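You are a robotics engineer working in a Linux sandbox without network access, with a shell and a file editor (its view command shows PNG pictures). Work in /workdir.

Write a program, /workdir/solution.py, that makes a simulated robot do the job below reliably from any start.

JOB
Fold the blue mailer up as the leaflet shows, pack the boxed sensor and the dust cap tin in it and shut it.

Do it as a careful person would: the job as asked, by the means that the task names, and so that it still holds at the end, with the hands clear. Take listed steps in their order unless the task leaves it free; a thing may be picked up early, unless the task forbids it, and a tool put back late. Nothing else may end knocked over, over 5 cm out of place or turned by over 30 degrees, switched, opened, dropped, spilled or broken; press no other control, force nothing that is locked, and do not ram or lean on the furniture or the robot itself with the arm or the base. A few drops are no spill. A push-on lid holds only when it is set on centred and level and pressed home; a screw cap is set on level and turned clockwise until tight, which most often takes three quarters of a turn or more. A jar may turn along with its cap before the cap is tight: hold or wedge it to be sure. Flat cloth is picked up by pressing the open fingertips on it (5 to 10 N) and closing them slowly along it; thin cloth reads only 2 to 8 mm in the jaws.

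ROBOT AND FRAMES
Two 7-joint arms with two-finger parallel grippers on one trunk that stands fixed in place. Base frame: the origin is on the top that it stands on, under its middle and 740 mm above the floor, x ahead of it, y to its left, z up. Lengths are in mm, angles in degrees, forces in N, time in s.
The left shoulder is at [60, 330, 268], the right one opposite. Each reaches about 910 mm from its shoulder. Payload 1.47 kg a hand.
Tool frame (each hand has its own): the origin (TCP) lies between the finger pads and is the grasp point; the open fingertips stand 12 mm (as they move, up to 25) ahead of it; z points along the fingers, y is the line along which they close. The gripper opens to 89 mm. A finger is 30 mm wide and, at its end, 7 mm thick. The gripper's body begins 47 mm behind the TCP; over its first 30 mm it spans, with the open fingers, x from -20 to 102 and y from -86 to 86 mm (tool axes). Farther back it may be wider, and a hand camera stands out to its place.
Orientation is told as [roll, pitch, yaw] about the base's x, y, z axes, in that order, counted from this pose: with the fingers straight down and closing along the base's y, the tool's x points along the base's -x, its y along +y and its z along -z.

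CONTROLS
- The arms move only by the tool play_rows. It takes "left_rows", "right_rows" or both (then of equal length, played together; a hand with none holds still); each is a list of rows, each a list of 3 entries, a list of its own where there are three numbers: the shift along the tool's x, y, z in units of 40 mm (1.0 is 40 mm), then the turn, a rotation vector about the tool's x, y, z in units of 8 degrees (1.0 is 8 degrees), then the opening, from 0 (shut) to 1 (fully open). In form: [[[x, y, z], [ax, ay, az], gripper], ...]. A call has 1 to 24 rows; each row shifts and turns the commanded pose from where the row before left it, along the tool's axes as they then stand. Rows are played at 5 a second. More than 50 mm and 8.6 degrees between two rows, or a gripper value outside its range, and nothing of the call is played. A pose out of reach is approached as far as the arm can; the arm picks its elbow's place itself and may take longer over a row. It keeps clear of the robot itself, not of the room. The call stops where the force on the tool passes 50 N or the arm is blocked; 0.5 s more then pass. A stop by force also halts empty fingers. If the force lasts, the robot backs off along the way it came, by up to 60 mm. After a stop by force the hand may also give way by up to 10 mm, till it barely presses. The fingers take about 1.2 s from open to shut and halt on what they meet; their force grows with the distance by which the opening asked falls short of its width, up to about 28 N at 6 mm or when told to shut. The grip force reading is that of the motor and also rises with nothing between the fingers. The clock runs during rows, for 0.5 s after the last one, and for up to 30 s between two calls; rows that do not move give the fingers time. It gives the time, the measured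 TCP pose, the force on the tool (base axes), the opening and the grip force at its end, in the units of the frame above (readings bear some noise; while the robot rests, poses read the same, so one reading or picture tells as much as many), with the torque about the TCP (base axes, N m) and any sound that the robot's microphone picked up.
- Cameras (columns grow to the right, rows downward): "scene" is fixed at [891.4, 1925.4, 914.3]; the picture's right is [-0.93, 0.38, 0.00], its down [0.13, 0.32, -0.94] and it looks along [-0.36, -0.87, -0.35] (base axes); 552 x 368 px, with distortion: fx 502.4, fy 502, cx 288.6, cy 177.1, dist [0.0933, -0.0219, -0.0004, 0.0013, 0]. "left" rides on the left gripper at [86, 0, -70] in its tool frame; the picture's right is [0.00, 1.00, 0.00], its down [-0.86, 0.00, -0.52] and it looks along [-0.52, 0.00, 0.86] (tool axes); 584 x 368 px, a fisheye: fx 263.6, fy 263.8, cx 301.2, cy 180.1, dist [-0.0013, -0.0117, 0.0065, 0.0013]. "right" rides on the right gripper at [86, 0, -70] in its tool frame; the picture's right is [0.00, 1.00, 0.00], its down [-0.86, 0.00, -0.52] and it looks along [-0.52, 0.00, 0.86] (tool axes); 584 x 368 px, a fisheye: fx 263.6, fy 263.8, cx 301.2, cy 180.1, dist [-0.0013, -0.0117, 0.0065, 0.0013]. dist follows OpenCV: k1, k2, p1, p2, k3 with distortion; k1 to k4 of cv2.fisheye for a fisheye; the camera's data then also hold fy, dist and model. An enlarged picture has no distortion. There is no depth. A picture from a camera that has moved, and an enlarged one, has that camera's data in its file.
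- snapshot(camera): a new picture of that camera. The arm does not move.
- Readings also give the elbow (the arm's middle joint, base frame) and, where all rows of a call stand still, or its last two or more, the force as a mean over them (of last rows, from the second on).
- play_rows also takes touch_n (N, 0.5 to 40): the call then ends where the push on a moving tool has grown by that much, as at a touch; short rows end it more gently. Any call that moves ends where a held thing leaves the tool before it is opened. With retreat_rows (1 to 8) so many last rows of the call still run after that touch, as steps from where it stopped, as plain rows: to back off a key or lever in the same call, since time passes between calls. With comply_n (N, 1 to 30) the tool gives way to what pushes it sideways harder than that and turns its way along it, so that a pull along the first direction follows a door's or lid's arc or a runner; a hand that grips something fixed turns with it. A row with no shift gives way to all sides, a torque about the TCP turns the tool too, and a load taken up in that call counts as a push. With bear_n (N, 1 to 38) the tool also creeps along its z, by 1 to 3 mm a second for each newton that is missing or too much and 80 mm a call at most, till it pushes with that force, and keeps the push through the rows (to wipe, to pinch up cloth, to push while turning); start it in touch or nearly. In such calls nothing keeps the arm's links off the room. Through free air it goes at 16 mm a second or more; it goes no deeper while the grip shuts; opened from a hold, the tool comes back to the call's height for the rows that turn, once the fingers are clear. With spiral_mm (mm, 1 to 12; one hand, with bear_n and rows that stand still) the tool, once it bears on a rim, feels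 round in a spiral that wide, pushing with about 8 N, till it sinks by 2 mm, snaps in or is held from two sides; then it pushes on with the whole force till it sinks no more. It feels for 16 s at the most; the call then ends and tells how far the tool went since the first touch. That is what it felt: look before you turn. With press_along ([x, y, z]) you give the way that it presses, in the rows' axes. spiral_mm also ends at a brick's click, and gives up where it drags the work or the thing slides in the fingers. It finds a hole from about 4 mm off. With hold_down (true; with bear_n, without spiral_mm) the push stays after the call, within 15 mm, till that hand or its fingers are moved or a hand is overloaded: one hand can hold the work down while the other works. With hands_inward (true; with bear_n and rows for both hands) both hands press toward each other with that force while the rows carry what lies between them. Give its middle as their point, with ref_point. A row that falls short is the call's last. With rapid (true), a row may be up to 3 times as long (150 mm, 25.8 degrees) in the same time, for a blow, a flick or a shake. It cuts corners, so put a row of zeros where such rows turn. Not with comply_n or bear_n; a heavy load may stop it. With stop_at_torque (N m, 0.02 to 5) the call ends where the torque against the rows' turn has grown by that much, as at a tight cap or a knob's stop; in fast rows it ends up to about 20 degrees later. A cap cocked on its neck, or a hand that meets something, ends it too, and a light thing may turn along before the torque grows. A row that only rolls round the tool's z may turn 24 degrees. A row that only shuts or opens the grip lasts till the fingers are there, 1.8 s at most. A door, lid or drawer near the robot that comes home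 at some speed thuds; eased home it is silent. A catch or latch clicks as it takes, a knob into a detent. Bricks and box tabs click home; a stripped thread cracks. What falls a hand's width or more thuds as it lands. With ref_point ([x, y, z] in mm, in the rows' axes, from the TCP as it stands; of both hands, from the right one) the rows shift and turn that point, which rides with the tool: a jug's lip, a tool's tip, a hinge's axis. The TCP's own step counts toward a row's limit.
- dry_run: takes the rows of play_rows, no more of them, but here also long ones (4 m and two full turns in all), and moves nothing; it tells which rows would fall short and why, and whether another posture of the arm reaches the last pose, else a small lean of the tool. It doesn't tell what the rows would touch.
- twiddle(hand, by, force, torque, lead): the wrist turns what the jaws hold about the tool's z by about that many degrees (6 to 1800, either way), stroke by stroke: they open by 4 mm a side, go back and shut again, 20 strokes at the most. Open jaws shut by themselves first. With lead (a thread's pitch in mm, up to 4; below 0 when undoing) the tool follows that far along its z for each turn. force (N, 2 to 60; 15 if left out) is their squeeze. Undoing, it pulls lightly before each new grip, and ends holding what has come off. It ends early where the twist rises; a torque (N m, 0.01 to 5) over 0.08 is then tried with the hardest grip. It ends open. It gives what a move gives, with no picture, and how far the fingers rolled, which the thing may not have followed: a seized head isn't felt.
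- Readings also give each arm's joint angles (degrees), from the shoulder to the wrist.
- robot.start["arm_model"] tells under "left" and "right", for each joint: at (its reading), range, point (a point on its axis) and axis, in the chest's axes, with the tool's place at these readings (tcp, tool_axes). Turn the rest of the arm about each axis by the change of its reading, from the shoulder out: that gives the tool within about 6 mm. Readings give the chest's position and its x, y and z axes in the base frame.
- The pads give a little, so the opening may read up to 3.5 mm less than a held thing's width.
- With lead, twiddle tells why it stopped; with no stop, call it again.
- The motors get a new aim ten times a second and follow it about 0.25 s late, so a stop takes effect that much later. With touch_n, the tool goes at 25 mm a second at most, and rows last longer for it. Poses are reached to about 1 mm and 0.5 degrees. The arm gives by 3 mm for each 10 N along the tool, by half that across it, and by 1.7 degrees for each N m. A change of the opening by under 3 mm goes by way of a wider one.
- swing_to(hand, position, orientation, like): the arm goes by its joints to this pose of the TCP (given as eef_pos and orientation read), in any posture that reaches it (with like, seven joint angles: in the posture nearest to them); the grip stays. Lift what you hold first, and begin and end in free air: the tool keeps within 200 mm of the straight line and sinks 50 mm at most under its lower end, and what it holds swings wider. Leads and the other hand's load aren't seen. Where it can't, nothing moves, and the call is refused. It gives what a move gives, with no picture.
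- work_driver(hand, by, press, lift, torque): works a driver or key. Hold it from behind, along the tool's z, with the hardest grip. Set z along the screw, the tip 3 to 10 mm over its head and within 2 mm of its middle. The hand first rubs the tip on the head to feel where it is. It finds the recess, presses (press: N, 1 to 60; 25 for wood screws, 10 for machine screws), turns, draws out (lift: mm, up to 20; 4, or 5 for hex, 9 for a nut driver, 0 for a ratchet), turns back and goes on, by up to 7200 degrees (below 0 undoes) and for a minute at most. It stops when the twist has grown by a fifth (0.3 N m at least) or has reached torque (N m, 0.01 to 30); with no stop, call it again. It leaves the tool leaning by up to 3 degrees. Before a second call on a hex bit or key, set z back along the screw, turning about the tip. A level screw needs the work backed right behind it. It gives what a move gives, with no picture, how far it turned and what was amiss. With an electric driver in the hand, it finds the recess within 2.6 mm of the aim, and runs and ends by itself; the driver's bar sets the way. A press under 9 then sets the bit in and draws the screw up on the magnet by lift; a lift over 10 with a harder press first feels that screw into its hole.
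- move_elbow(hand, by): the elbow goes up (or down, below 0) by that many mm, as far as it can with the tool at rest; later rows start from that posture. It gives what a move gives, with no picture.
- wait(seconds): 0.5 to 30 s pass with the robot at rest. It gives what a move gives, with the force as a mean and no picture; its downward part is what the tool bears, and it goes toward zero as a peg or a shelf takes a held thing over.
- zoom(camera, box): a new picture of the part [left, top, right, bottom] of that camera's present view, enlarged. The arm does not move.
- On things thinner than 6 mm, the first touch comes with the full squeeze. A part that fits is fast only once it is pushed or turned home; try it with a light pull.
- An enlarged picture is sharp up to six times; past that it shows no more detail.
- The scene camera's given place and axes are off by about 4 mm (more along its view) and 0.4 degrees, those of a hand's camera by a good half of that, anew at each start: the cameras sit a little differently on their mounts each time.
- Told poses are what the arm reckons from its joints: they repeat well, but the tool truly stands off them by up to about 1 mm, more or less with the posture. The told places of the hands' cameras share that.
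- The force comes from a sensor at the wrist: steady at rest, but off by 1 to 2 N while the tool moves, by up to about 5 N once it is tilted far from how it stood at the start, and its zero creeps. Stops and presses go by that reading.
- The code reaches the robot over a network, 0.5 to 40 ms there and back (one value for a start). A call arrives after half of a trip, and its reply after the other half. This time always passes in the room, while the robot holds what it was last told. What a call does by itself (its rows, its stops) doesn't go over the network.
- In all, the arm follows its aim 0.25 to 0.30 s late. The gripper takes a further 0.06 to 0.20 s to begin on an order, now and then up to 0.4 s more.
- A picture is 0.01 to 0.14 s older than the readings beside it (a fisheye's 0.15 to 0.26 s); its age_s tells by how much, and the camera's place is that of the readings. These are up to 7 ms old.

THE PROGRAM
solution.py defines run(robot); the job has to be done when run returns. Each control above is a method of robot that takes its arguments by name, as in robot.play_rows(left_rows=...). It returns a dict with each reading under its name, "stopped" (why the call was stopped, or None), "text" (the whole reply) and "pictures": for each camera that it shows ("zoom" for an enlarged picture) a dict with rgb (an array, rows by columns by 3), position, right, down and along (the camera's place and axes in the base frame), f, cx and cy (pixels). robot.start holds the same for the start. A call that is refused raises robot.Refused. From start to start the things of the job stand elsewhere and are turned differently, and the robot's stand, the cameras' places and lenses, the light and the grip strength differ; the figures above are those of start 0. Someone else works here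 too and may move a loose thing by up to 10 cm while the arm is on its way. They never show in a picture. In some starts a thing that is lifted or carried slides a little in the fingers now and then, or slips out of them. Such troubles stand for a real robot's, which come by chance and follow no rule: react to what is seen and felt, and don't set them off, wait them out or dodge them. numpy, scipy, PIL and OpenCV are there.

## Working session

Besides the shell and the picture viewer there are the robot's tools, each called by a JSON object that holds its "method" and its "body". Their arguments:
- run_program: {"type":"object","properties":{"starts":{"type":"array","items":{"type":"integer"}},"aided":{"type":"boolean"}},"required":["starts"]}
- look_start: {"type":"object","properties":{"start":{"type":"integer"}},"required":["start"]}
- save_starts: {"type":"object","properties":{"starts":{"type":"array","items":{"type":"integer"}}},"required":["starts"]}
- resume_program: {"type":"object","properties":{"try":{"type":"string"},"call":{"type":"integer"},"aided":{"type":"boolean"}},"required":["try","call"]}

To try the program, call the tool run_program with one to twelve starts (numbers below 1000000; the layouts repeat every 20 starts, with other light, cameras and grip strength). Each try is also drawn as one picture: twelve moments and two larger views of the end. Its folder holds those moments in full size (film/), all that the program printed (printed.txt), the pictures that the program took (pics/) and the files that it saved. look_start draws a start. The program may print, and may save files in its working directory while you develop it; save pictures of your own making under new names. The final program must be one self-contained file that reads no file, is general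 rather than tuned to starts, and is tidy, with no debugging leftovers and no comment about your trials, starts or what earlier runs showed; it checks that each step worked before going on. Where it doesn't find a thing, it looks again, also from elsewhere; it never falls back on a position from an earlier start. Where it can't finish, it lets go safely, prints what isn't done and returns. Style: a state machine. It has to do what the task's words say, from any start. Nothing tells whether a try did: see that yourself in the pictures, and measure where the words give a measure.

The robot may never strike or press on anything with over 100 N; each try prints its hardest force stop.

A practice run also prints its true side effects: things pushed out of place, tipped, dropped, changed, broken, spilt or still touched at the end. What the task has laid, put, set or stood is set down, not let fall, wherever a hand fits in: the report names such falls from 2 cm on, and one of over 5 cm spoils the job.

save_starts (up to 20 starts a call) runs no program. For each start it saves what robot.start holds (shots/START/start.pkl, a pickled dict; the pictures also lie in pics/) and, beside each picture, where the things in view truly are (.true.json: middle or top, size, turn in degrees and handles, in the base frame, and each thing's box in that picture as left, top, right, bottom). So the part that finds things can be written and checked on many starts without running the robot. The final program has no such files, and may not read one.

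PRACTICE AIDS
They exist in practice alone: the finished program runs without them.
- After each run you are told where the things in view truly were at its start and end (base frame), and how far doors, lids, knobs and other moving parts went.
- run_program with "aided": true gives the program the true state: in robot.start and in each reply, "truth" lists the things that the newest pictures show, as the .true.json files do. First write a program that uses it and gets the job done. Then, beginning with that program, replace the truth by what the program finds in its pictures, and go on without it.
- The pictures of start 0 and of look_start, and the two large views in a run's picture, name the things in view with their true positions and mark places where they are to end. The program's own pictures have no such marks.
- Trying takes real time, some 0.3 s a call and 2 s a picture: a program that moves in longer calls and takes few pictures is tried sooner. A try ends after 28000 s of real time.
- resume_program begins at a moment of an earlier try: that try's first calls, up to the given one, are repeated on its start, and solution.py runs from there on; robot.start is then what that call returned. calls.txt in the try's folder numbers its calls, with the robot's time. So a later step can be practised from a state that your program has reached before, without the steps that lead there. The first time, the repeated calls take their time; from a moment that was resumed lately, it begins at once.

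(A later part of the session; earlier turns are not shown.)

```bash
cd /workdir; cat src/e_job.py
```

```text
# ---------------------------------------------------------------- the job

# Where the mailer is worked on, which hand holds its front wall there, and how.
Station = namedtuple("Station", "place holder grip")
WALL_STATION = Station(vec(275, 110, 185), "left", Grip(-40, -1))
SIDE_STATIONS = {-1: Station(vec(260, 30, 110), "left", Grip(55, 1)),
                 1: Station(vec(260, -30, 70), "right", Grip(-55, -1))}
LID_STATIONS = {1: Station(vec(270, -80, 60), "right", Grip(0, -1)),
                -1: Station(vec(270, 80, 120), "left", Grip(0, 1))}
LIFT_PLACE = vec(260, 80, 100)
PARKING = {SENSOR.name: vec(295, -280), TIN.name: vec(290, -370)}
SENSOR_SPOT, TIN_SPOT = vec(-37, 0), vec(29, 1)
GOOD_SCORE, FAIR_SCORE = 15, 2

Hold = namedtuple("Hold", "hand grip place")
# Where an item is carried: the tool's axes there, the way, how high it is lifted and where it lands.
Goal = namedtuple("Goal", "rot way lift floor")


def partner(item):
    return TIN if item is SENSOR else SENSOR


def heading(rot):
    return np.degrees(np.arctan2(rot[1, 0], rot[0, 0]))


class Workbench:
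    """Both hands, what they know of the things, and the skills that several steps share."""

    def __init__(self, robot):
        self.session = Session(robot)
        self.left, self.right = self.hands = Hand(self.session, "left"), Hand(self.session, "right")
        self.left.other, self.right.other = self.right, self.left
        self.mailer = self.table = self.bare = self.hold = None
        self.items = {}
        self.views = []

    # ---- moving

    @property
    def clear_height(self):
        return 350 if self.mailer is None else max(130, self.mailer.outline()[:, 2].max() + 80)

    def is_holding(self, hand):
        return self.hold is not None and self.hold.hand is hand

    def stand_back(self, hand, path=()):
        """Takes the hand out to its side, clear of the path, where its camera overlooks the table."""
        for x, y in ((290, 480), (160, 630)):
            rest = Pose(vec(x, y * hand.sign, 340), upright((cos(20), sin(20) * hand.sign, 0)), FULL_GAP)
            if all(np.hypot(*(pose.tip - pose.rot[:, 2] * back - rest.tip)[:2]) > 260
                   for pose in path for back in (0, WRIST)):
                break
        if np.linalg.norm(hand.pose.tip - rest.tip) > 10:
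            hand.travel([rest], self.clear_height)

    def go(self, hand, path):
        """Brings the hand to the start of the path; the other one makes room unless it holds."""
        if not self.is_holding(hand.other):
            self.stand_back(hand.other, path)
        hand.travel(path, self.clear_height)

    def withdraw(self):
        """Opens the hands a little and draws them back and up, wherever they are."""
        self.hold = None
        for hand in self.hands:
            hand.take_readings()
            if hand.pose.tip[2] > self.clear_height - 10:
                continue
            away = unit((hand.pose.tip - hand.rot[:, 2] * 100 - to_base(self.mailer.place, (0, 30, 0))) * (1, 1, 0))
            try:
                hand.grip(min(FULL_GAP, hand.measured.gap + 16) if hand.measured.gap > 1.5 else 0)
                out = backed_off(hand.pose, 45)
                hand.move([out, shifted(out, away * 50 + UP * 40)])
            except Trouble:
                continue

    # ---- looking

    def snap(self, hands=None):
        self.session.wait(0.5)
        self.views = [View(hand, self.session.call("snapshot", camera=hand.side)["pictures"][hand.side])
                      for hand in hands or self.hands]
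        return self.views

    def look(self, moved=8, tolerance=2.0):
        """Fits the mailer to both cameras' present views. False if they don't pin it down."""
        views = self.snap()
        for spread in (moved, 30, 70):
            fit = fit_mailer(views, self.mailer.shape, np.r_[spread, spread, spread / 3, self.mailer.slack])
            if fit.agreement > 0.55:
                self.mailer.shape = fit.shape
                return fit.doubt[:2].max() < tolerance
        return False

    def viewpoints(self, hand, azimuths, distance):
        """Poses within reach from which the hand's camera sees the mailer, one for each azimuth."""
        middle = to_base(self.mailer.place, (0, 25, 0))
        for azimuth in azimuths:
            for aside in (0, 100, 200):
                pose = viewing(middle + vec(0, aside * hand.sign, 0), azimuth, distance)
                if hands_gap([pose], [hand.other.pose]) > 60 and hand.plan([pose], hand.other.posture).score > 12:
                    yield pose
                    break

    def free_hand(self):
        if self.hold:
            return self.hold.hand.other
        return min(self.hands, key=lambda hand: np.hypot(*(hand.pose.tip - self.mailer.place)[:2]))

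    def inspect(self, moved=8, hand=None):
        """Looks at the mailer from close above its front, or else from other sides."""
        hand, front = hand or self.free_hand(), self.mailer.place[2] - 90
        if not self.is_holding(hand.other):
            self.stand_back(hand.other)
        for pose in self.viewpoints(hand, front + vec(0, 45, -45, 90, -90), self.clear_height + 100):
            self.go(hand, [pose])
            if self.look(moved):
                return
        raise Trouble("the mailer is not seen as it should be")

    def locate(self, moved=8):
        if not self.look(moved, tolerance=0.6):
            self.inspect(moved)

    def expect_unmoved(self):
        before = self.mailer.place
        self.look(4)
        if np.linalg.norm(self.mailer.place - before) > 25:
            raise Trouble("the mailer has been moved")

    def overlooks(self):
        """Views of the whole table, each pair from another place."""
        for x, y in ((330, 260), (260, 170), (300, 420)):
            free = [hand for hand in self.hands if not self.is_holding(hand)]
            for hand in sorted(free, key=lambda hand: -hand.sign * hand.pose.tip[1], reverse=True):
                hand.travel([Pose(vec(x, y * hand.sign, 360), upright((1, 0, 0)), FULL_GAP)], 350)
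            yield TableMap(self.snap())

    def spot_item(self, item, table):
        place, score = table.seek_item(item)
        if score > 0.45:
            self.items[item.name] = place
        return score > 0.45

    def seek_item(self, item):
        if not (self.spot_item(item, TableMap(self.views))
                or any(self.spot_item(item, table) for table in self.overlooks())):
            raise Trouble(f"the {item.name} is nowhere to be seen")

    def refine_item(self, item, view):
        """Measures the item in a close view. False if it is not about where it was thought."""
        guess = self.items[item.name]
        on_card = np.linalg.norm(self.mailer.outline()[:, :2] - guess[:2], axis=1).min() < 15 or self.is_inside(item)
        place, share = fit_item(view, item, guess, CARD if on_card else 0)
        if share > 0.5:
            self.items[item.name] = place
        return share > 0.5

    def in_mailer(self, item):
        """The item's place in the mailer's frame."""
        place = self.items[item.name]
        return np.r_[to_local(self.mailer.place, (*place[:2], 0))[:2], place[2] - self.mailer.place[2]]

    def is_inside(self, item):
        return (abs(self.in_mailer(item)[:2]) < vec(65, 40)).all()

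    def drag(self, goal):
        """One stroke of the open fingertips on the flat blank; it follows them about half the way."""
        start = self.mailer.place
        shift = unit(goal[:2] - start[:2]) * min(130, 1.5 * np.linalg.norm(goal[:2] - start[:2]))
        end = start + np.r_[shift, np.clip(wrap(goal[2] - start[2]), -20, 20)]
        best = (FAIR_SCORE, None, None)
        for spot, hand, azimuth in product(((0, 0), (0, 120), (140, 0), (-140, 0)), self.hands, range(0, 360, 90)):
            press = Pose(vec(*spot, CARD), upright((cos(azimuth), sin(azimuth), 0)), 60)
            path = placed(start, [at_height(press, 50), shifted(press, UP * 4)]) + placed(end, [press])
            best = max(best, (hand.plan(path).score, hand, path), key=first)
            if best[0] > GOOD_SCORE:
                break
        _, hand, path = best
        if hand is None:
            raise Trouble("the blank is out of reach")
        self.go(hand, path)
        self.expect_unmoved()
        hand.move(path[1:2])
        hand.press_down(10, rows=5)
        hand.move([at_height(path[2], hand.pose.tip[2])], step=12, turn=3, bear_n=10)
        hand.move([at_height(hand.pose, 20), at_height(hand.pose, 200)])
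        self.mailer.shape[:3] = (start + end) / 2
        self.locate(30)

    # ---- holding the mailer by its front wall

    def pinch(self, hand, grip, places):
        """Pinches the front wall in a posture that can carry the mailer through the places."""
        for _ in range(3):
            path = self.mailer.path(pinch_path(grip, self.mailer["front"]))
            self.go(hand, [shifted(path[0], UP * 30)] + path + carry_path(places, grip))
            before = self.mailer.place
            self.look(4)
            if np.linalg.norm(self.mailer.place - before) < 12:
                break
        path = self.mailer.path(pinch_path(grip, self.mailer["front"]))
        hand.move(path[:2])
        hand.move(path[2:3], rest=3)
        self.hold = Hold(hand, grip, self.mailer.place)
        if not 1.2 < hand.measured.gap < 6:
            raise Trouble("the front wall is not between the fingers")
        hand.move(path[3:])
        self.mailer.expect("front", 90, 2)

    def carry(self, places):
        """Slides the pinched mailer through the places. False if it did not keep up with the hand."""
        hand, grip, _ = self.hold
        hand.move(carry_path(places, grip), step=25, turn=5)
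        self.hold = Hold(hand, grip, places[-1])
        self.move_hold([pinching(grip)])
        self.mailer.shape[:3] = places[-1]
        held = hand.measured.gap > 1.2
        if not held:
            self.mailer.expect("front", 75, 20)
        self.locate(3 if held else 70)
        return held and (abs(self.mailer.place - places[-1]) < vec(6, 6, 3)).all()

    def move_hold(self, path, **options):
        self.hold.hand.move(placed(self.hold.place, path), **options)

    def let_go(self, spring_back=3):
        if self.hold:
            hand, ahead = self.hold.hand, rot_z(self.hold.place[2]) @ FRONT
            hand.grip(24, rest=1)
            hand.move([shifted(hand.pose, UP * 38), shifted(hand.pose, UP * 48 + ahead * 50)])
            self.hold = None
            self.mailer.expect("front", 90 - spring_back, 4 + spring_back / 3)

    def carry_score(self, hand, grip, places):
        return hand.plan(self.mailer.path(pinch_path(grip, self.mailer["front"])) + carry_path(places, grip)).score

    def next_leg(self, station):
        """The hand, grip and places of the next carry toward the station, and whether it is the last."""
        start, holder = self.mailer.place, getattr(self, station.holder)
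        short = wrap(station.place[2] - start[2])
        ways = [way_between(start, station.place, turn) for turn in (short, short - np.copysign(360, short))]
        for way in ways:
            if self.carry_score(holder, station.grip, way) > FAIR_SCORE:
                return holder, station.grip, way, True
        parts = [way[:max(1, int(len(way) * share))] for share in (1, 0.75, 0.5, 0.25) for way in ways]
        for part in parts:
            score, hand, grip = max(((self.carry_score(hand, Grip(x, camera), part), hand, Grip(x, camera))
                                     for hand in self.hands for x in (-45, 45) for camera in (1, -1)),
                                    key=first)
            if score > FAIR_SCORE:
                return hand, grip, part, False
        raise Trouble("neither hand can carry the mailer from where it is")

    def bring_to(self, station):
        """Ends with the mailer held at the station. Gives the hand that is free to work."""
        holder = getattr(self, station.holder)
        if self.hold and self.hold[:2] == (holder, station.grip):
            return holder.other
        for _ in range(5):
            if self.hold:
                self.let_go(self.front_spring_back)
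            self.locate()
            hand, grip, places, last = self.next_leg(station)
            self.pinch(hand, grip, places)
            if self.carry(places) and last:
                return holder.other
        raise Trouble("the mailer does not get to its place")

    # ---- moving the items

    def pick_path(self, item, rot):
        place, low = self.items[item.name], 5.5 + 16 * np.hypot(*rot[:2, 2])
        return [Pose(vec(place[0], place[1], z), rot, gap) for z, gap in
                ((110, 78), (32, 78), (low, 78), (low, item.width - 12))]

    def finger_room(self, item, pose):
        other = partner(item)
        rim = to_base(self.items[other.name], [(x, y, 0) for x, y in other.outline])
        pads = [at_height(pose, 0).tip + pose.rot[:, 1] * s * 46 + pose.rot[:, 0] * t * 12 for s in (1, -1) for t in (1, -1)]
        return min(distance_to_segment(np.array(pads), a, b).min() for a, b in zip(rim, np.roll(rim, 1, 0)))

    def transfer_path(self, item, turn, goal):
        """Picks the item, turns it by `turn` on the goal's way and sets it down."""
        pick = self.pick_path(item, rot_z(-turn) @ goal.rot)
        low, shut = pick[-1].tip[2], pick[-1].gap
        over = [Pose(vec(x, y, low + goal.lift), goal.rot, shut) for x, y in goal.way]
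        down = at_height(over[-1], low + goal.floor - 0.3)
        return pick + [at_height(pick[-1], low + goal.lift)] + over + [down, opened(down, item.width + 6)]

    def plan_transfer(self, item, goals):
        """The hand, turn and goal that suit best. The fingers close across the item's width."""
        options = []
        for hand, goal in product((self.right, self.left), goals):
            along = heading(goal.rot) - self.items[item.name][2]
            for turn in sorted(wrap(along + np.arange(0, 360, 45 if item is TIN else 180)), key=abs):
                path = self.transfer_path(item, turn, goal)
                score = min(hand.plan(path).score, 3 * (self.finger_room(item, path[2]) - 3))
                options.append((score, hand, turn, goal))
                if score > GOOD_SCORE:
                    return options[-1]
        return max(options, key=first)

    def pick(self, item, goals):
        """Lifts the item. Gives the hand that has it, and its path from there to one of the goals."""
        for _ in range(4):
            score, hand, turn, goal = self.plan_transfer(item, goals)
            if score < 0:
                raise Trouble(f"the {item.name} is out of reach")
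            self.go(hand, self.transfer_path(item, turn, goal))
            before = self.items[item.name]
            if not self.refine_item(item, self.snap([hand])[0]):
                self.seek_item(item)
                continue
            change = self.items[item.name] - before
< truncated lines 318-446 >
... holder.press_down(33, hold=True)
        lifter.travel(self.mailer.path([at_front_edge(x, camera, 110, 90), at_front_edge(x, camera, 67, 0)] + scoop),
                      self.clear_height)
        self.look(4)
        for force in (16, 20, 24):
            if self.mailer["front"] > 7:
                break
            self.lift_front_edge(lifter, x, camera, force)
            lifter.move(self.mailer.path([shifted(scoop[0], UP * 40)]))
            self.mailer.expect("front", 10, 10)
            self.look(4)
        if self.mailer["front"] <= 7:
            raise Trouble("the front wall's edge does not come up")
        lifter.move(self.mailer.path(scoop[:2]), rest=1)
        lifter.move(self.mailer.path(scoop[2:]), step=12, rest=2)
        lifter.move(self.mailer.path(back))
        holder.move([shifted(holder.pose, UP * 15), shifted(backed_off(holder.pose, 120), UP * 50)])
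        self.mailer.expect("front", 48, 15)
        self.locate()
        if self.mailer["front"] < 32:
            raise Trouble("the front wall did not take its crease")

    def lift_front_edge(self, hand, x, camera, force):
        """Presses a pad against the cut edge and lifts the wall by friction."""
        ahead = rot_z(self.mailer.place[2]) @ FRONT
        above, down, edge = self.mailer.path([at_front_edge(x, camera, reach, z)
                                              for reach, z in ((67, 8), (67, -0.3), (WALL, -0.3))])
        hand.move([above])
        hand.move([down], step=5, rest=2)
        depth, felt, idle = 0, 0, hand.read("force") @ ahead
        for attempt in range(4):
            depth += 0.55 * (force - felt) + (1.5 if attempt and felt < 1.5 else 0)
            hand.move([shifted(edge, -ahead * depth)], step=5, rest=2)
            felt = hand.read("force") @ ahead - idle
            if abs(felt - force) < 0.15 * force + 0.7 or depth > 22:
                break
        give = (hand.measured.tip - hand.pose.tip) @ ahead
        hand.move(self.mailer.path([at_front_edge(x, camera, WALL * cos(a) - depth + give * (1 - cos(a)),
                                                  (WALL - 0.4 * give) * sin(a) + min(2, a / 4) - 0.3)
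                                    for a in range(5, 36, 5)]), step=8, rest=2)
        hand.move([shifted(hand.pose, ahead * 30)], step=10)

    def set_front(self):
        """Bends the front wall far past upright and keeps it there, so that it stays up."""
        self.bring_to(WALL_STATION)
        grip = self.hold.grip
        self.move_hold([pinching(grip, a) for a in range(97, 147, 7)])
        self.session.wait(11)
        self.move_hold([pinching(grip, a) for a in range(139, 89, -7)])
        self.front_spring_back = 5
        for sign in "+-":
            self.mailer.expect("front ear" + sign, -7, 5)
        if self.hold.hand.measured.gap < 1.2:
            raise Trouble("the front wall slipped out of the fingers")

    def raise_back(self):
        """The holder tips the blank so that a finger gets under the lid, which levers the back wall up."""
        lever = self.bring_to(WALL_STATION)
        holder, grip, _ = self.hold
        rise, push, back = back_wall_push()
        angle = max(0, self.mailer["back"] - 15)
        entry = [under_lid(angle, -150), under_lid(angle)]
        self.go(lever, self.mailer.path(entry + [under_lid(20)] + rise))
        tipping = [heeled(grip, 80, 17 * t, 11 * t, vec(60, 271, 0)) for t in (0, 0.3, 0.6, 1)]
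        if not angle:
            self.move_hold(tipping)
        lever.move(self.mailer.path(entry[1:]), rest=1)
        self.move_hold(tipping[2::-1] if not angle else tipping[:1])
        holder.grip(24, rest=0)
        self.hold = None
        floor = Pose(vec(0, 0, 8), upright((-1, 0, 0)), 0)
        holder.move(self.mailer.path([Pose(vec(grip.x, -66, 72), floor.rot, 24), shifted(floor, (-10, -15, 64)), floor]))
        holder.press_down(33, hold=True)
        for crease, guess, slack in (("front", 84, 6), ("back", max(angle, 8), 4), ("lid", 3, 6)):
            self.mailer.expect(crease, guess, slack)
        self.look()
        lever.move(self.mailer.path([under_lid(a) for a in range(10, 71, 10) if a > angle]), step=25, rest=2)
        lever.move(self.mailer.path([under_lid(a) for a in (55, 40, 28)]))
        self.mailer.expect("back", 35, 10)
        flap = Pose(vec(183, -2, CARD + 4), nodding((cos(25), -sin(25), 0), 5), 62)
        holder.travel(self.mailer.path([at_height(flap, 60), flap]), 110)
        holder.move(self.mailer.path([flap]))
        holder.press_down(33, hold=True)
        self.look()
        if self.mailer["back"] < 20:
            raise Trouble("the back wall did not come up")
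        lever.move(self.mailer.path(rise), step=30)
        for seconds in (12, 25):
            lever.move(self.mailer.path(push), step=15)
            lever.press_down(18, rows=10)
            self.session.wait(seconds)
            lever.move(self.mailer.path(back[:-1]), step=30, rest=3)
            for crease, guess, slack in (("back", 85, 6), ("back ear+", -8, 8), ("back ear-", -8, 8)):
                self.mailer.expect(crease, guess, slack)
            self.look()
            if self.mailer["back"] > 80:
                break
            lever.move(self.mailer.path(back[-2::-1]), step=30)
        else:
            lever.move(self.mailer.path(back[:-1]), step=30)
        lever.move(self.mailer.path(back[-1:] + [shifted(back[-1], (-120, 120, 60))]))
        holder.move([shifted(holder.pose, UP * 15), at_height(holder.pose, 130)])
        if self.mailer["back"] < 74:
            raise Trouble("the back wall does not stay up")

    def fold_ears(self, side):
        hand, sign = self.bring_to(SIDE_STATIONS[side]), "+-"[side < 0]
        paths = {"back ear" + sign: ear_path(side, 1), "front ear" + sign: ear_path(side, -1)}
        todo = [ear for ear in paths if self.mailer[ear] < 70]
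        whole = [pose for ear in todo for part in paths[ear] for pose in part]
        self.go(hand, self.mailer.path(whole + sum(side_wall_paths(side), [])))
        for ear in todo:
            fold, back = map(self.mailer.path, paths[ear])
            hand.move(fold[:2])
            hand.move(fold[2:], step=15)
            self.session.wait(4)
            hand.move(back, step=25)
            self.mailer.expect(ear, 90, 15)
        self.look(3)
        if min(self.mailer[ear] for ear in paths) < 60:
            raise Trouble("an ear still stands out")

    def roll_side(self, side):
        """Raises a side wall, rolls its inner half over the ears and presses its tabs into the floor."""
        hand, sign = self.bring_to(SIDE_STATIONS[side]), "+-"[side < 0]
        entry, rise, roll, squeeze = map(self.mailer.path, side_wall_paths(side))
        if np.linalg.norm(hand.pose.tip - entry[0].tip) > 130:
            self.go(hand, entry + rise + roll + squeeze)
        behind, nudge = map(self.mailer.path, back_wall_nudge(side))
        hand.move(behind)
        hand.move(nudge, step=12, rest=5)
        hand.move(behind[::-1], step=15)
        self.mailer.expect("back", 86, 4)
        hand.move(entry[:2])
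        grip, other_flat = self.hold.grip, self.mailer["outer" + "-+"[side < 0]] < 45
        roll_by, pivot = (7, 216) if other_flat else (6, 90)
        self.move_hold([heeled(grip, 90, -side * roll_by, 0, vec(-side * pivot, 0, 0))])
        hand.move(entry[2:])
        self.move_hold([pinching(grip)])
        clicks = self.session.clicks
        hand.move(rise, step=20)
        hand.move(roll, step=10)
        for crease, slack in (("outer", 5), ("top", 3), ("inner", 3)):
            self.mailer.expect(crease + sign, 90, slack)
        for ear in ("front ear", "back ear"):
            self.mailer.expect(ear + sign, 90, 0)
        for force in (15, 22, 28):
            for pose in squeeze:
                hand.move([pose], rest=2)
            hand.press_down(force, rows=8)
            hand.grip(36, rest=1)
            hand.move([at_height(hand.pose, 80)])
            top = self.mailer.path([astride(side, 85, 80, 0)])[0]
            hand.move([top], rest=2)
            hand.move([at_height(top, 68)])
            hand.press_down(force, rows=8)
            hand.move([at_height(top, 90)])
            hand.take_readings()
            if self.session.clicks - clicks >= 2:
                break
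            hand.move([at_height(roll[-1], 90), roll[-1]], step=20)
        else:
            raise Trouble("the side wall's tabs do not click home")
        hand.move([at_height(top, 130)])
        self.look(3)

    def pack(self, item, spot, rot):
        """Sets the item down on the mailer's floor. Gives the hand that did it."""
        self.let_go()
        self.locate()
        way = to_base(self.mailer.place, [(np.sign(self.in_mailer(item)[0]) * 170, -35, 0), (*spot, 0)])
        hand, path = self.pick(item, [Goal(rot_z(self.mailer.place[2]) @ rot, way[:, :2], 76, CARD)])
        hand.move(path[:2], step=30)
        before = self.mailer.place
        self.look(4)
        above, down, free = self.mailer.path([Pose(to_local(before, p.tip), rot_z(-before[2]) @ p.rot, p.gap)
                                              for p in path[-3:]])
        if self.set_down(hand, item, above, down, free):
            self.items[item.name] = self.carried(item, path[0], down)
        return hand

    def look_inside(self, hand, item):
        """Measures the item from above the open mailer; raises Trouble if it is not in there."""
        pose = self.mailer.path([Pose(vec(self.in_mailer(item)[0] * self.is_inside(item), 25, 150), nodding(FRONT, 8), 78)])[0]
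        pose = shifted(pose, rot_z(self.mailer.place[2]) @ vec(0, -25, 0))
        hand.move([pose]) if np.linalg.norm(hand.pose.tip - pose.tip) < 120 else self.go(hand, [pose])
        self.look(4)
        view = self.views[self.hands.index(hand)]
        if not self.refine_item(item, view):
            self.seek_item(item)
            self.refine_item(item, view)
        if not self.is_inside(item):
            raise Trouble(f"the {item.name} is not in the mailer")

    def pack_sensor(self):
        """The sensor is set down where the fingers fit beside it, and then pushed toward the -x wall."""
        rot = nodding(FRONT, 8)
        hand = self.free_hand() if self.is_inside(SENSOR) else self.pack(SENSOR, (-17, 0), rot)
        for _ in range(3):
            self.look_inside(hand, SENSOR)
            x = self.in_mailer(SENSOR)[0]
            if x < SENSOR_SPOT[0] + 4:
                return
            start, end = x + 43, SENSOR_SPOT[0] + 39
            path = self.mailer.path([Pose(vec(x, 0, z), rot, 0) for x, z in
                                     ((start, 100), (start, 11), (end, 11), (end + 8, 11), (end + 8, 100))])
            hand.move(path[:1], rest=2)
            hand.move(path[1:2])
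            hand.move(path[2:3], step=8)
            hand.move(path[3:])
            self.items[SENSOR.name] = np.r_[to_base(self.mailer.place, (*SENSOR_SPOT, 0))[:2], self.items[SENSOR.name][2]]
        raise Trouble("the boxed sensor does not slide to its place")

    def pack_tin(self):
        if not self.is_inside(TIN):
            self.look_inside(self.pack(TIN, TIN_SPOT, nodding((1, -1, 0), 8)), TIN)

    def fold_wing(self, side):
        hand, wing = self.bring_to(LID_STATIONS[side]), "wing" + "+-"[side < 0]
        fold, back = map(self.mailer.path, wing_path(side))
        if np.linalg.norm(hand.pose.tip - fold[0].tip) > 130:
            self.go(hand, fold + back)
        hand.move(fold[:2])
        hand.move(fold[2:-1], step=12)
        hand.move(fold[-1:], rest=3)
        self.session.wait(3)
        hand.move(back, step=20)
        self.mailer.expect(wing, 93, 10)
        self.mailer.expect("back", 90, 3)
        self.look(3)
        if self.mailer[wing] < 70:
            raise Trouble("a wing of the lid still stands out")

    def fold_tuck(self):
        hand = self.bring_to(LID_STATIONS[-1])
        fold, back = map(self.mailer.path, tuck_path(-1))
        self.go(hand, fold + back + self.mailer.path(sum(wing_path(-1), [])))
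        hand.move(fold[:2])
        hand.move(fold[2:3], rest=2)
        if hand.measured.gap < 1.2:
            raise Trouble("the tuck flap is not between the fingers")
        hand.move(fold[3:], rest=4)
        hand.move(back)
        self.mailer.expect("tuck", 55, 10)
        self.mailer.expect("lid", 0, 5)

    def shut(self):
        hand = self.hold.hand if self.hold else self.left
        self.stand_back(hand.other)
        self.let_go()
        catch, swing, home = shut_paths()
        self.go(hand, self.mailer.path([at_height(catch[0], self.clear_height)] + catch + swing + home))
        self.locate(4)
        hand.move(self.mailer.path([at_height(catch[0], self.clear_height)] + catch[:2]))
        hand.move(self.mailer.path(catch[2:] + swing + home), step=10)
        self.session.wait(12)
        hand.move([shifted(hand.pose, UP * 10)], step=3)
        hand.move([shifted(hand.pose, UP * 120)])
        for crease, angle, slack in (("lid", 88, 8), ("tuck", 90, 0), ("wing+", 90, 0), ("wing-", 90, 0)):
            self.mailer.expect(crease, angle, slack)
        self.stand_back(hand)
        self.look()
        if self.mailer["lid"] < 84:
            raise Trouble("the lid does not stay shut")


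# Each state: the step that does it, that step's arguments, and the state that follows.
STATES = {
    "find the things": (Job.survey, (), "make room"),
    "make room": (Job.clear_table, (), "raise the front wall"),
    "raise the front wall": (Job.raise_front, (), "set the front wall"),
    "set the front wall": (Job.set_front, (), "raise the back wall"),
    "raise the back wall": (Job.raise_back, (), "fold the left ears"),
    "fold the left ears": (Job.fold_ears, (-1,), "lock the left wall"),
    "lock the left wall": (Job.roll_side, (-1,), "fold the right ears"),
    "fold the right ears": (Job.fold_ears, (1,), "lock the right wall"),
    "lock the right wall": (Job.roll_side, (1,), "pack the sensor"),
    "pack the sensor": (Job.pack_sensor, (), "pack the tin"),
    "pack the tin": (Job.pack_tin, (), "fold the right wing"),
    "fold the right wing": (Job.fold_wing, (1,), "fold the tuck flap"),
    "fold the tuck flap": (Job.fold_tuck, (), "fold the left wing"),
    "fold the left wing": (Job.fold_wing, (-1,), "shut the lid"),
    "shut the lid": (Job.shut, (), None),
}
TRIES = 3


def work(job, state):
    failures = 0
    while state:
        step, arguments, following = STATES[state]
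        try:
            step(job, *arguments)
            state, failures = following, 0
        except (Trouble, job.session.robot.Refused) as trouble:
            failures += 1
            print(f"Could not {state}: {trouble}.")
            job.withdraw()
            if failures == TRIES:
                print("Not done: " + ", ".join(list(STATES)[list(STATES).index(state):]) + ".")
                return
    print("The mailer is folded, packed and shut.")


def run(robot):
    work(Job(robot), "find the things")
```

```bash
cd /workdir; sed -n 315,450p src/e_job.py
```

```text
                self.seek_item(item)
                continue
            change = self.items[item.name] - before
            if np.linalg.norm(change) > 25:
                continue
            path = self.transfer_path(item, turn - change[2], goal)
            hand.move(path[:2])
            if hand.move(path[2:3], step=5, touch_n=12) and hand.measured.tip[2] > path[2].tip[2] + 7:
                hand.move(path[:1])
                continue
            hand.move(path[3:4], rest=2)
            hand.move(path[4:5], step=25)
            if self.has_item(hand, item):
                return hand, path[4:]
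            hand.move(path[:1])
        raise Trouble(f"the {item.name} could not be picked up")

    def carried(self, item, start, end):
        """The item's place after the hand has carried it from one pose to another."""
        return np.r_[end.tip[:2], self.items[item.name][2] + heading(end.rot) - heading(start.rot)]

    def has_item(self, hand, item):
        return abs(hand.measured.gap - item.width) < 6

    def set_down(self, hand, item, above, down, free):
        """False if the item was lost on the way."""
        if not self.has_item(hand, item):
            return False
        hand.move([above, shifted(down, UP * 12)], step=25)
        hand.move([down], step=5, rest=1)
        held = self.has_item(hand, item)
        hand.move([free], rest=2)
        hand.move([at_height(free, 110)])
        return held


class Job(Workbench):
    """The steps of the job. Each one checks its own result and raises Trouble if it is not right."""

    front_spring_back = 40

    def survey(self):
        for table in self.overlooks():
            place, score = table.seek_blank()
            if score > 0.4:
                break
        else:
            raise Trouble("the blank is nowhere to be seen")
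        self.table, self.mailer, views = table, Mailer(place), list(table.views)
        for hand in (self.right, self.left):
            self.stand_back(hand.other)
            for azimuths in ((-70, -40, -100), (70, 40, 100)):
                for pose in islice(self.viewpoints(hand, azimuths, 380), 1):
                    self.go(hand, [pose])
                    views += self.snap([hand])
        fit = fit_mailer(views, self.mailer.shape, np.r_[10, 10, 5, self.mailer.slack], self.hands)
        if fit.agreement < 0.8:
            raise Trouble("the views of the blank disagree")
        self.mailer.shape = fit.shape
        self.views = views
        self.bare = table.bare()
        for item in (SENSOR, TIN):
            self.seek_item(item)
            self.bare |= np.linalg.norm(table.cells - self.items[item.name][:2], axis=-1) < item.width + 5

    def parking_spot(self, item):
        """The bare place on the table, beside the work and within reach, that suits the item best."""
        cells, foot = self.table.cells, self.right.arm.foot[:2]
        inland = cv2.distanceTransform(self.bare.astype(np.uint8), cv2.DIST_L2, 3) * TableMap.CELL > 32
        aside = (cells[..., 1] < -278) & (np.linalg.norm(cells - foot, axis=-1) > 190)
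        apart = np.linalg.norm(cells - self.items[partner(item).name][:2], axis=-1) > 78
        spots = cells[inland & aside & apart]
        if not len(spots):
            raise Trouble(f"there is no room to set the {item.name} aside")
        return spots[np.argmin(np.linalg.norm(spots - PARKING[item.name], axis=1))]

    def clear_table(self):
        """Sets the sensor and the tin aside, so that the blank has room."""
        def from_partners_spot(item):
            return np.linalg.norm(self.items[item.name][:2] - PARKING[partner(item).name])

        for item in sorted((SENSOR, TIN), key=from_partners_spot):
            spot = self.parking_spot(item)
            if np.linalg.norm(self.items[item.name][:2] - spot) < 15:
                continue
            goals = [Goal(nodding(out, lean, camera), [spot], 32, 0)
                     for lean in (8, 22) for out in ((1, 0, 0), (0, 1, 0)) for camera in (1, -1)]
            hand, path = self.pick(item, goals)
            hand.move(path[:-2], step=30)
            if self.set_down(hand, item, *path[-3:]):
                self.items[item.name] = self.carried(item, path[0], path[-1])
            if not self.refine_item(item, self.snap([hand])[0]):
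                self.seek_item(item)
            if np.linalg.norm(self.items[item.name][:2] - spot) > 15:
                raise Trouble(f"the {item.name} did not get to its place")

    def plan_front_lift(self):
        """Which hand lifts the front wall and where, and how the other one holds the floor down."""
        best = (-99,)
        for lifter, x, camera in product(self.hands, (30, -30), (-1, 1)):
            path = self.mailer.path([at_front_edge(x, camera, 67, 60), at_front_edge(x, camera, 67, 0),
                                     at_front_edge(x, camera, 50, 36)] + front_scoop(x, camera)[0])
            plan = lifter.plan(path)
            if plan.score < FAIR_SCORE:
                continue
            home = to_local(self.mailer.place, lifter.other.arm.foot)
            leans = sorted((vec(cos(a), sin(a), 0) for a in (25, 60, 90, 120, 155)), key=lambda out: -out @ home)
            for out, holder_camera in product(leans[:3], (-1, 1)):
                press = pressing(x, 27, out, 40, holder_camera)
                hold = self.mailer.path([backed_off(press, 110), press])
                score = min(plan.score, hands_gap(path, hold) + 20, lifter.other.plan(hold, plan.postures[::4]).score)
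                best = max(best, (score, lifter, x, camera, press), key=first)
                if score > GOOD_SCORE:
                    return best
        return best

    def raise_front(self):
        """One hand holds the floor down; the other lifts the front wall by its edge and creases it."""
        self.locate()
        for _ in range(10):
            score, *choice = self.plan_front_lift()
            if score > 2 * FAIR_SCORE:
                break
            self.drag(LIFT_PLACE)
        else:
            raise Trouble("the front wall stays out of reach")
        lifter, x, camera, press = choice
        holder, (scoop, back) = lifter.other, front_scoop(x, camera)
        self.go(holder, self.mailer.path([backed_off(press, 110), press]))
        self.expect_unmoved()
        holder.move(self.mailer.path([backed_off(press, 110), shifted(press, UP * 4)]))
        holder.press_down(33, hold=True)
        lifter.travel(self.mailer.path([at_front_edge(x, camera, 110, 90), at_front_edge(x, camera, 67, 0)] + scoop),
                      self.clear_height)
        self.look(4)
        for force in (16, 20, 24):
```

```bash
cd /workdir; cat src/a_geom.py src/b_arm.py
```

```text
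"""Folds the blue mailer as its leaflet shows, packs the sensor and the tin, and shuts it.

Lengths are in mm and angles in degrees. The mailer's own frame has its origin under the middle
of the floor, y toward the lid and z up. A "place" is [x, y, yaw] in the base frame.
"""
import re
from collections import namedtuple
from itertools import islice, product
from operator import itemgetter

import cv2
import numpy as np
from scipy.spatial.transform import Rotation


# ---------------------------------------------------------------- geometry

def vec(*values):
    return np.array(values, float)


def unit(v):
    return np.asarray(v, float) / np.linalg.norm(v)


def sin(angle):
    return np.sin(np.radians(angle))


def cos(angle):
    return np.cos(np.radians(angle))


def wrap(angle, period=360):
    return (angle + period / 2) % period - period / 2


def rot_x(angle):
    c, s = cos(angle), sin(angle)
    return np.array([[1, 0, 0], [0, c, -s], [0, s, c]])


def rot_y(angle):
    c, s = cos(angle), sin(angle)
    return np.array([[c, 0, s], [0, 1, 0], [-s, 0, c]])


def rot_z(angle):
    c, s = cos(angle), sin(angle)
    return np.array([[c, -s, 0], [s, c, 0], [0, 0, 1]])


def turn_matrix(rotvec):
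    return Rotation.from_rotvec(rotvec, degrees=True).as_matrix()


def turn_vector(matrix):
    return Rotation.from_matrix(matrix).as_rotvec(degrees=True)


def distance_to_segment(points, a, b):
    along = b - a
    t = np.clip(((points - a) * along).sum(-1) / ((along * along).sum(-1) + 1e-9), 0, 1)
    return np.linalg.norm(points - a - t[..., None] * along, axis=-1)


def to_base(place, points):
    return np.asarray(points, float) @ rot_z(place[2]).T + vec(place[0], place[1], 0)


def to_local(place, points):
    return (np.asarray(points, float) - vec(place[0], place[1], 0)) @ rot_z(place[2])


first = itemgetter(0)
UP, FRONT, BACK = vec(0, 0, 1), vec(0, -1, 0), vec(0, 1, 0)
TOOL_ZERO = np.diag([-1.0, 1.0, -1.0])
FULL_GAP = 88.8
CAMERA_SEAT = vec(86, 0, -70)

# tip is the point midway between the ends of the fingers, rot the tool's axes, gap the opening.
Pose = namedtuple("Pose", "tip rot gap")


def finger_length(gap):
    """How far the fingertips stand ahead of the TCP at this opening."""
    return np.sqrt(55.0 ** 2 - (gap / 2 - 9.0) ** 2) - 29.7


def tcp_of(pose):
    return pose.tip - pose.rot[:, 2] * finger_length(pose.gap)


def tool_axes(fingers, camera):
    z = unit(fingers)
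    x = unit(camera - z * np.dot(camera, z))
    return np.column_stack([x, np.cross(z, x), z])


def upright(camera):
    return tool_axes(-UP, camera)


def shifted(pose, by):
    return pose._replace(tip=pose.tip + np.asarray(by, float))


def at_height(pose, z):
    return pose._replace(tip=vec(pose.tip[0], pose.tip[1], z))


def opened(pose, gap):
    return pose._replace(gap=gap)


def same_pose(a, b):
    return abs(a.tip - b.tip).max() < 1 and abs(a.rot - b.rot).max() < 0.01 and a.gap == b.gap


def swung(pose, rot, about):
    return Pose(about + rot @ (pose.tip - about), rot @ pose.rot, pose.gap)


def placed(place, path):
    """A path given in a thing's own frame, in the base frame."""
    return [Pose(to_base(place, p.tip), rot_z(place[2]) @ p.rot, p.gap) for p in path]


def subdivided(path, step, turn):
    """The poses after the first one, with others put in so that no step is longer than given."""
    poses = []
    for a, b in zip(path, path[1:]):
        spin = turn_vector(a.rot.T @ b.rot)
        size = max(np.linalg.norm(b.tip - a.tip) / step, np.linalg.norm(spin) / turn,
                   abs(b.gap - a.gap) / 12)
        count = max(1, int(np.ceil(size - 1e-6)))
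        for t in np.arange(1, count) / count:
            poses.append(Pose(a.tip + (b.tip - a.tip) * t, a.rot @ turn_matrix(spin * t),
                              a.gap + (b.gap - a.gap) * t))
        poses.append(b)
    return poses


class Trouble(Exception):
    """A step did not work."""


# ---------------------------------------------------------------- arms

# The trunk's post between the arms, as capsules: two ends and a radius.
POST = [(vec(0, 0, 0), vec(0, 0, 60), 47), (vec(-10, 0, 110), vec(-60, 0, 110), 55),
        (vec(-40, 0, 100), vec(-200, 0, 900), 20)]
WRIST = 247
LINK_RADII = vec(62, 62, 58, 52, 52, 55, 52, 50, 50, 50, 48, 52)
HAND_RADII = np.r_[LINK_RADII[-4:], 24, 20, 20, 14, 14]


class Kinematics:
    """One arm's joints. Every method works on a stack of postures."""

    def __init__(self, start, side):
        model = start["arm_model"][side]
        chest, origin = np.array(start["chest axes"]).T, np.array(start["chest position"])
        self.zero, self.limits = np.array(model["at"]), np.array(model["range"])
        self.points = np.array(model["point"]) @ chest.T + origin
        self.axes = np.array([unit(chest @ axis) for axis in model["axis"]])
        self.tcp = chest @ model["tcp"] + origin
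        self.rot = chest @ Rotation.from_matrix(np.array(model["tool_axes"]).T).as_matrix()
        self.skews = np.array([np.cross(np.eye(3), axis) for axis in self.axes])
        self.foot = self.points[0] * vec(1, 1, 0)

    def forward(self, q):
        """The TCP, the tool's axes, and each joint's point and axis."""
        angle = (q - self.zero)[:, :, None, None]
        turns = np.eye(3) + sin(angle) * self.skews + (1 - cos(angle)) * (self.skews @ self.skews)
        rot, shift = np.tile(np.eye(3), (len(q), 1, 1)), np.zeros((len(q), 3))
        points, axes = np.empty((2, len(q), 7, 3))
        for i in range(7):
            points[:, i], axes[:, i] = rot @ self.points[i] + shift, rot @ self.axes[i]
            rot = rot @ turns[:, i]
            shift = points[:, i] - rot @ self.points[i]
        return rot @ self.tcp + shift, rot @ self.rot, points, axes

    def solve(self, pose, q, rounds):
        """The postures at this pose that lie nearest to q, and which of them reach it."""
        goal = tcp_of(pose)
        for _ in range(rounds):
            tcp, rot, points, axes = self.forward(q)
            spin = Rotation.from_matrix(pose.rot @ rot.transpose(0, 2, 1)).as_rotvec()
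            error = np.hstack([(goal - tcp) / 300, spin])
            size = np.linalg.norm(error, axis=1)
            if size.max() < 5e-4:
                break
            columns = np.concatenate([np.cross(axes, tcp[:, None] - points) / 300, axes], 2)
            damping = (1e-4 + 0.03 * np.minimum(size, 1))[:, None, None] * np.eye(6)
            push = np.linalg.solve(columns.transpose(0, 2, 1) @ columns + damping, error[..., None])
            step = np.degrees(columns @ push)[..., 0]
            step *= np.minimum(1, 30 / (abs(step).max(1, keepdims=True) + 1e-9))
            q = np.clip(q + step, *self.limits.T)
        return q, size < 5e-3

    def links(self, q):
        """The middles of balls with LINK_RADII that fill the arm, from its foot to the gripper."""
        tcp, rot, p, _ = self.forward(q)
        chain = [self.foot + UP * z + 0 * tcp for z in (50, 160, 268)]
        chain += [(p[:, 1] + p[:, 3]) / 2, p[:, 2], p[:, 3], (p[:, 3] + p[:, 4]) / 2, p[:, 4]]
        return np.stack(chain + [tcp - rot[:, :, 2] * d for d in (WRIST, 195, 145, 90)], 1)

    def room(self, q):
        """The least margin to the joints' ends, the robot itself, the table and things behind."""
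        joints = np.minimum(q - self.limits[:, 0], self.limits[:, 1] - q) * vec(1, 1, 1, 2, 1, 1, 1)
        balls = self.links(q)
        outer = balls[:, 7:]
        column = distance_to_segment(outer, self.foot, self.foot + UP * 288) - 95
        upper_arm = distance_to_segment(outer, balls[:, 2:3], balls[:, 4:5]) - 95
        post = [distance_to_segment(balls[:, 5:9], a, b) - r - 45 for a, b, r in POST]
        table = balls[:, 5:9, 2] - vec(70, 55, 45, 45)
        behind = np.maximum(balls[:, 4:7, 2] - 310, balls[:, 4:7, 0] + 80)
        return np.hstack([joints, column, upper_arm, table, behind] + post).min(1)


def hand_balls(pose):
    """The middles of balls with HAND_RADII that fill the wrist, camera, knuckles and fingers."""
    knuckle, pad, end = 33 + 0.38 * pose.gap, pose.gap / 2 + 3, finger_length(pose.gap) - 14
    local = [(0, 0, -d) for d in (WRIST, 195, 145, 90)]
    local += [(93, 0, -82), (0, knuckle, -52), (0, -knuckle, -52), (0, pad, end), (0, -pad, end)]
    return tcp_of(pose) + np.array(local) @ pose.rot.T


def gap_between(balls, radii, others, other_radii):
    distance = np.linalg.norm(balls[..., :, None, :] - others, axis=-1)
    return (distance - radii[:, None] - other_radii).min((-1, -2))


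def hands_gap(poses, other_poses):
    """The least room between a hand in any of the poses and one in any of the others."""
    balls = np.array([hand_balls(pose) for pose in poses])
    return min(gap_between(balls, HAND_RADII, hand_balls(pose), HAND_RADII).min() for pose in other_poses)


Plan = namedtuple("Plan", "score postures")


class Hand:
    """Moves one gripper along paths of poses, and plans postures that reach them."""

    def __init__(self, session, side):
        self.session, self.side = session, side
        self.sign = 1 if side == "left" else -1
        self.arm = Kinematics(session.reading, side)
        self.other = None
        self.gap = min(FULL_GAP, float(self.read("finger_gap")))
        self.mount_error = np.zeros(6)
        self.take_readings()

    def read(self, name):
        return np.array(self.session.reading[f"{self.side}_{name}"], float)

    @property
    def measured(self):
        rot = Rotation.from_euler("xyz", self.read("orientation"), degrees=True).as_matrix() @ TOOL_ZERO
        gap = min(FULL_GAP, float(self.read("finger_gap")))
        return Pose(self.read("eef_pos") + rot[:, 2] * finger_length(gap), rot, gap)

    @property
    def pose(self):
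        """The pose that the hand was last told."""
        return Pose(self.tcp + self.rot[:, 2] * finger_length(self.gap), self.rot, self.gap)

    @property
    def posture(self):
        return self.read("joint angles")[None]

    def take_readings(self):
        """Takes the measured pose for the commanded one; true while nothing pushes the hand."""
        self.tcp, self.rot = self.read("eef_pos"), self.measured.rot

    def play(self, rows, **options):
        reply = self.session.call("play_rows", **{f"{self.side}_rows": rows}, **options)
        if reply["stopped"] or "bear_n" in options or "out of reach" in reply["text"]:
            self.take_readings()
        return reply

    def row_to(self, pose, last_gap):
        # A very small change of the opening goes by way of a wider one, so it is put off.
        if pose.gap == last_gap or min(abs(pose.gap - self.gap), abs(pose.gap - last_gap)) >= 4:
            self.gap = pose.gap
        tcp = tcp_of(opened(pose, self.gap))
        row = [(self.rot.T @ (tcp - self.tcp) / 40).tolist(),
               (turn_vector(self.rot.T @ pose.rot) / 8).tolist(), float(self.gap / FULL_GAP)]
        self.tcp, self.rot = tcp, pose.rot
        return row

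    def move(self, path, step=35, turn=7, rest=0, **options):
        """Goes along the path, then rests for some rows. True if it ended at a touch."""
        path = list(path)
        while len(path) > 1 and same_pose(path[0], self.pose):
            path.pop(0)
        for _ in range(6):
            poses = subdivided([self.pose] + path, step, turn) + path[-1:] * rest
            for done in range(0, len(poses), 24):
                rows = [self.row_to(pose, path[-1].gap) for pose in poses[done:done + 24]]
                why = self.play(rows, **options)["stopped"]
                if why:
                    break
            if not why:
                return False
            if "held thing left" not in why:
                if "touch_n" in options:
                    return True
                raise Trouble(f"the {self.side} hand was stopped: {why}")
            row = re.search(r"row (\d+)", why)
            path, rest = poses[done + (int(row.group(1)) - 1 if row else 0):] or path[-1:], 0
        raise Trouble(f"the {self.side} hand keeps being stopped")

    def grip(self, gap, rest=2):
        self.move([opened(self.pose, gap)], rest=rest)

    def press_down(self, force, rows=7, hold=False):
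        options = {"hold_down": True} if hold else {}
        still = [[0, 0, 0], [0, 0, 0], float(self.gap / FULL_GAP)]
        self.play([still] * rows, bear_n=force, press_along=(self.rot.T @ -UP).tolist(), **options)

    def plan(self, path, beside=None):
        """The best way to follow the path, with the other arm in the postures `beside` if given."""
        wrist = tcp_of(path[0]) - path[0].rot[:, 2] * WRIST - self.arm.foot
        heading = np.degrees(np.arctan2(wrist[1], wrist[0])) * self.arm.axes[0, 2]
        seeds = [(heading - 0.7 * elbow, -20, elbow, 140, 0, 60, roll)
                 for elbow in (-60, -30, 0, 30, 60) for roll in (-120, 0, 120)]
        q, reached = self.arm.solve(path[0], np.array(seeds, float), 30)
        return self.follow(path, q[reached], beside)

    def follow(self, path, q, beside):
        """Follows the path from each of the postures q, and gives the one with the most room."""
        score = np.full(len(q), min(25, *map(self.hand_room, path)), float)
        trail = np.empty((len(q), 0, 7))
        others = None if beside is None else self.other.arm.links(beside).reshape(-1, 3)
        for pose in path[:1] + subdivided([opened(pose, 40) for pose in path], 70, 14):
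            if not len(q):
                break
            after, reached = self.arm.solve(pose, q, 10)
            score = np.minimum(score, self.arm.room(after))
            if others is not None:
                score = np.minimum(score, gap_between(self.arm.links(after)[:, :-2], LINK_RADII[:-2],
                                                      others, np.tile(LINK_RADII, len(beside))) - 25)
            keep = reached & (abs(after - q).max(1) < 50) & (score > -10)
            trail = np.concatenate([trail, after[:, None]], 1)[keep]
            q, score = after[keep], score[keep]
        if not len(q):
            return Plan(-99, None)
        score -= 0.05 * abs(trail[:, 0, 2]) + 0.4 * np.maximum(abs(trail[..., 2:5:2]).max(1) - (60, 90), 0).sum(1)
        best = np.argmax(score - 0.01 * abs(trail[:, 0] - self.posture).max(1))
        return Plan(score[best], trail[best])

    def hand_room(self, pose):
        columns = [(hand.arm.foot, hand.arm.foot + UP * 288, 60) for hand in (self, self.other)]
        balls = hand_balls(pose)[3:]
        return 8 + min((distance_to_segment(balls, a, b) - r - HAND_RADII[3:]).min()
                       for a, b, r in POST + columns)

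    def swing(self, pose, posture):
        """Goes by the joints. False if the robot finds no way."""
        orientation = Rotation.from_matrix(pose.rot @ TOOL_ZERO).as_euler("xyz", degrees=True)
        try:
            reply = self.session.call("swing_to", hand=self.side, like=posture.tolist(),
                                      position=tcp_of(opened(pose, self.gap)).tolist(),
                                      orientation=orientation.tolist())
        except self.session.robot.Refused:
            return False
        self.take_readings()
        if reply["stopped"]:
            raise Trouble(f"the {self.side} hand was stopped: {reply['stopped']}")
        return True

    def travel(self, path, height):
        """Goes over `height` to the start of the path, in a posture that reaches all of it."""
        above = opened(at_height(path[0], max(height, path[0].tip[2])), self.gap)
        work, beside = [above] + list(path), self.other.posture
        plan = self.plan(work, beside)
        if plan.postures is None:
            raise Trouble(f"the {self.side} hand cannot reach its work")
        self.take_readings()
        if self.pose.tip[2] < height - 5:
            self.move([at_height(self.pose, height)], step=48)
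        enough = min(plan.score, 18) - 3
        straight = [self.pose] + subdivided([self.pose, above], 50, 20)
        if (self.follow([self.pose] + work, self.posture, beside).score < enough
                or min(map(self.hand_room, straight)) < 15
                or hands_gap(straight, [self.other.pose]) < 10):
            if not self.swing(above, plan.postures[0]):
                self.move(self.joint_way(above, plan.postures[0]), step=48, turn=8.4)
                if self.follow(work, self.posture, beside).score < enough:
                    self.swing(above, plan.postures[0])
        self.move([above, path[0]], step=48, turn=8.4)
        if np.linalg.norm(self.measured.tip - path[0].tip) > 15:
            raise Trouble(f"the {self.side} hand did not get to its work")

    def joint_way(self, goal, posture):
        """Poses that lead to the goal as the joints would, but without sinking on the way."""
        change = posture - self.posture
        share = np.linspace(0, 1, int(abs(change).max() / 20) + 3)[1:-1]
        tcps, rots, _, _ = self.arm.forward(self.posture + change * share[:, None])
        tips = tcps + rots[:, :, 2] * finger_length(self.gap)
        tips[:, 2] = np.maximum(tips[:, 2], np.interp(share, [0, 1], [self.pose.tip[2], goal.tip[2]]))
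        return [Pose(tip, rot, self.gap) for tip, rot in zip(tips, rots)] + [goal]


class Session:
    """The robot, its newest readings and the clicks that it has heard."""

    def __init__(self, robot):
        self.robot, self.reading, self.clicks = robot, robot.start, 0

    def call(self, control, **arguments):
        reply = getattr(self.robot, control)(**arguments)
        if "left_eef_pos" in reply:
            self.reading = reply
        heard = re.search(r"heard:(.*)", reply.get("text", ""))
        self.clicks += heard.group(1).count("click") if heard else 0
        return reply

    def wait(self, seconds):
        self.call("wait", seconds=seconds)
```

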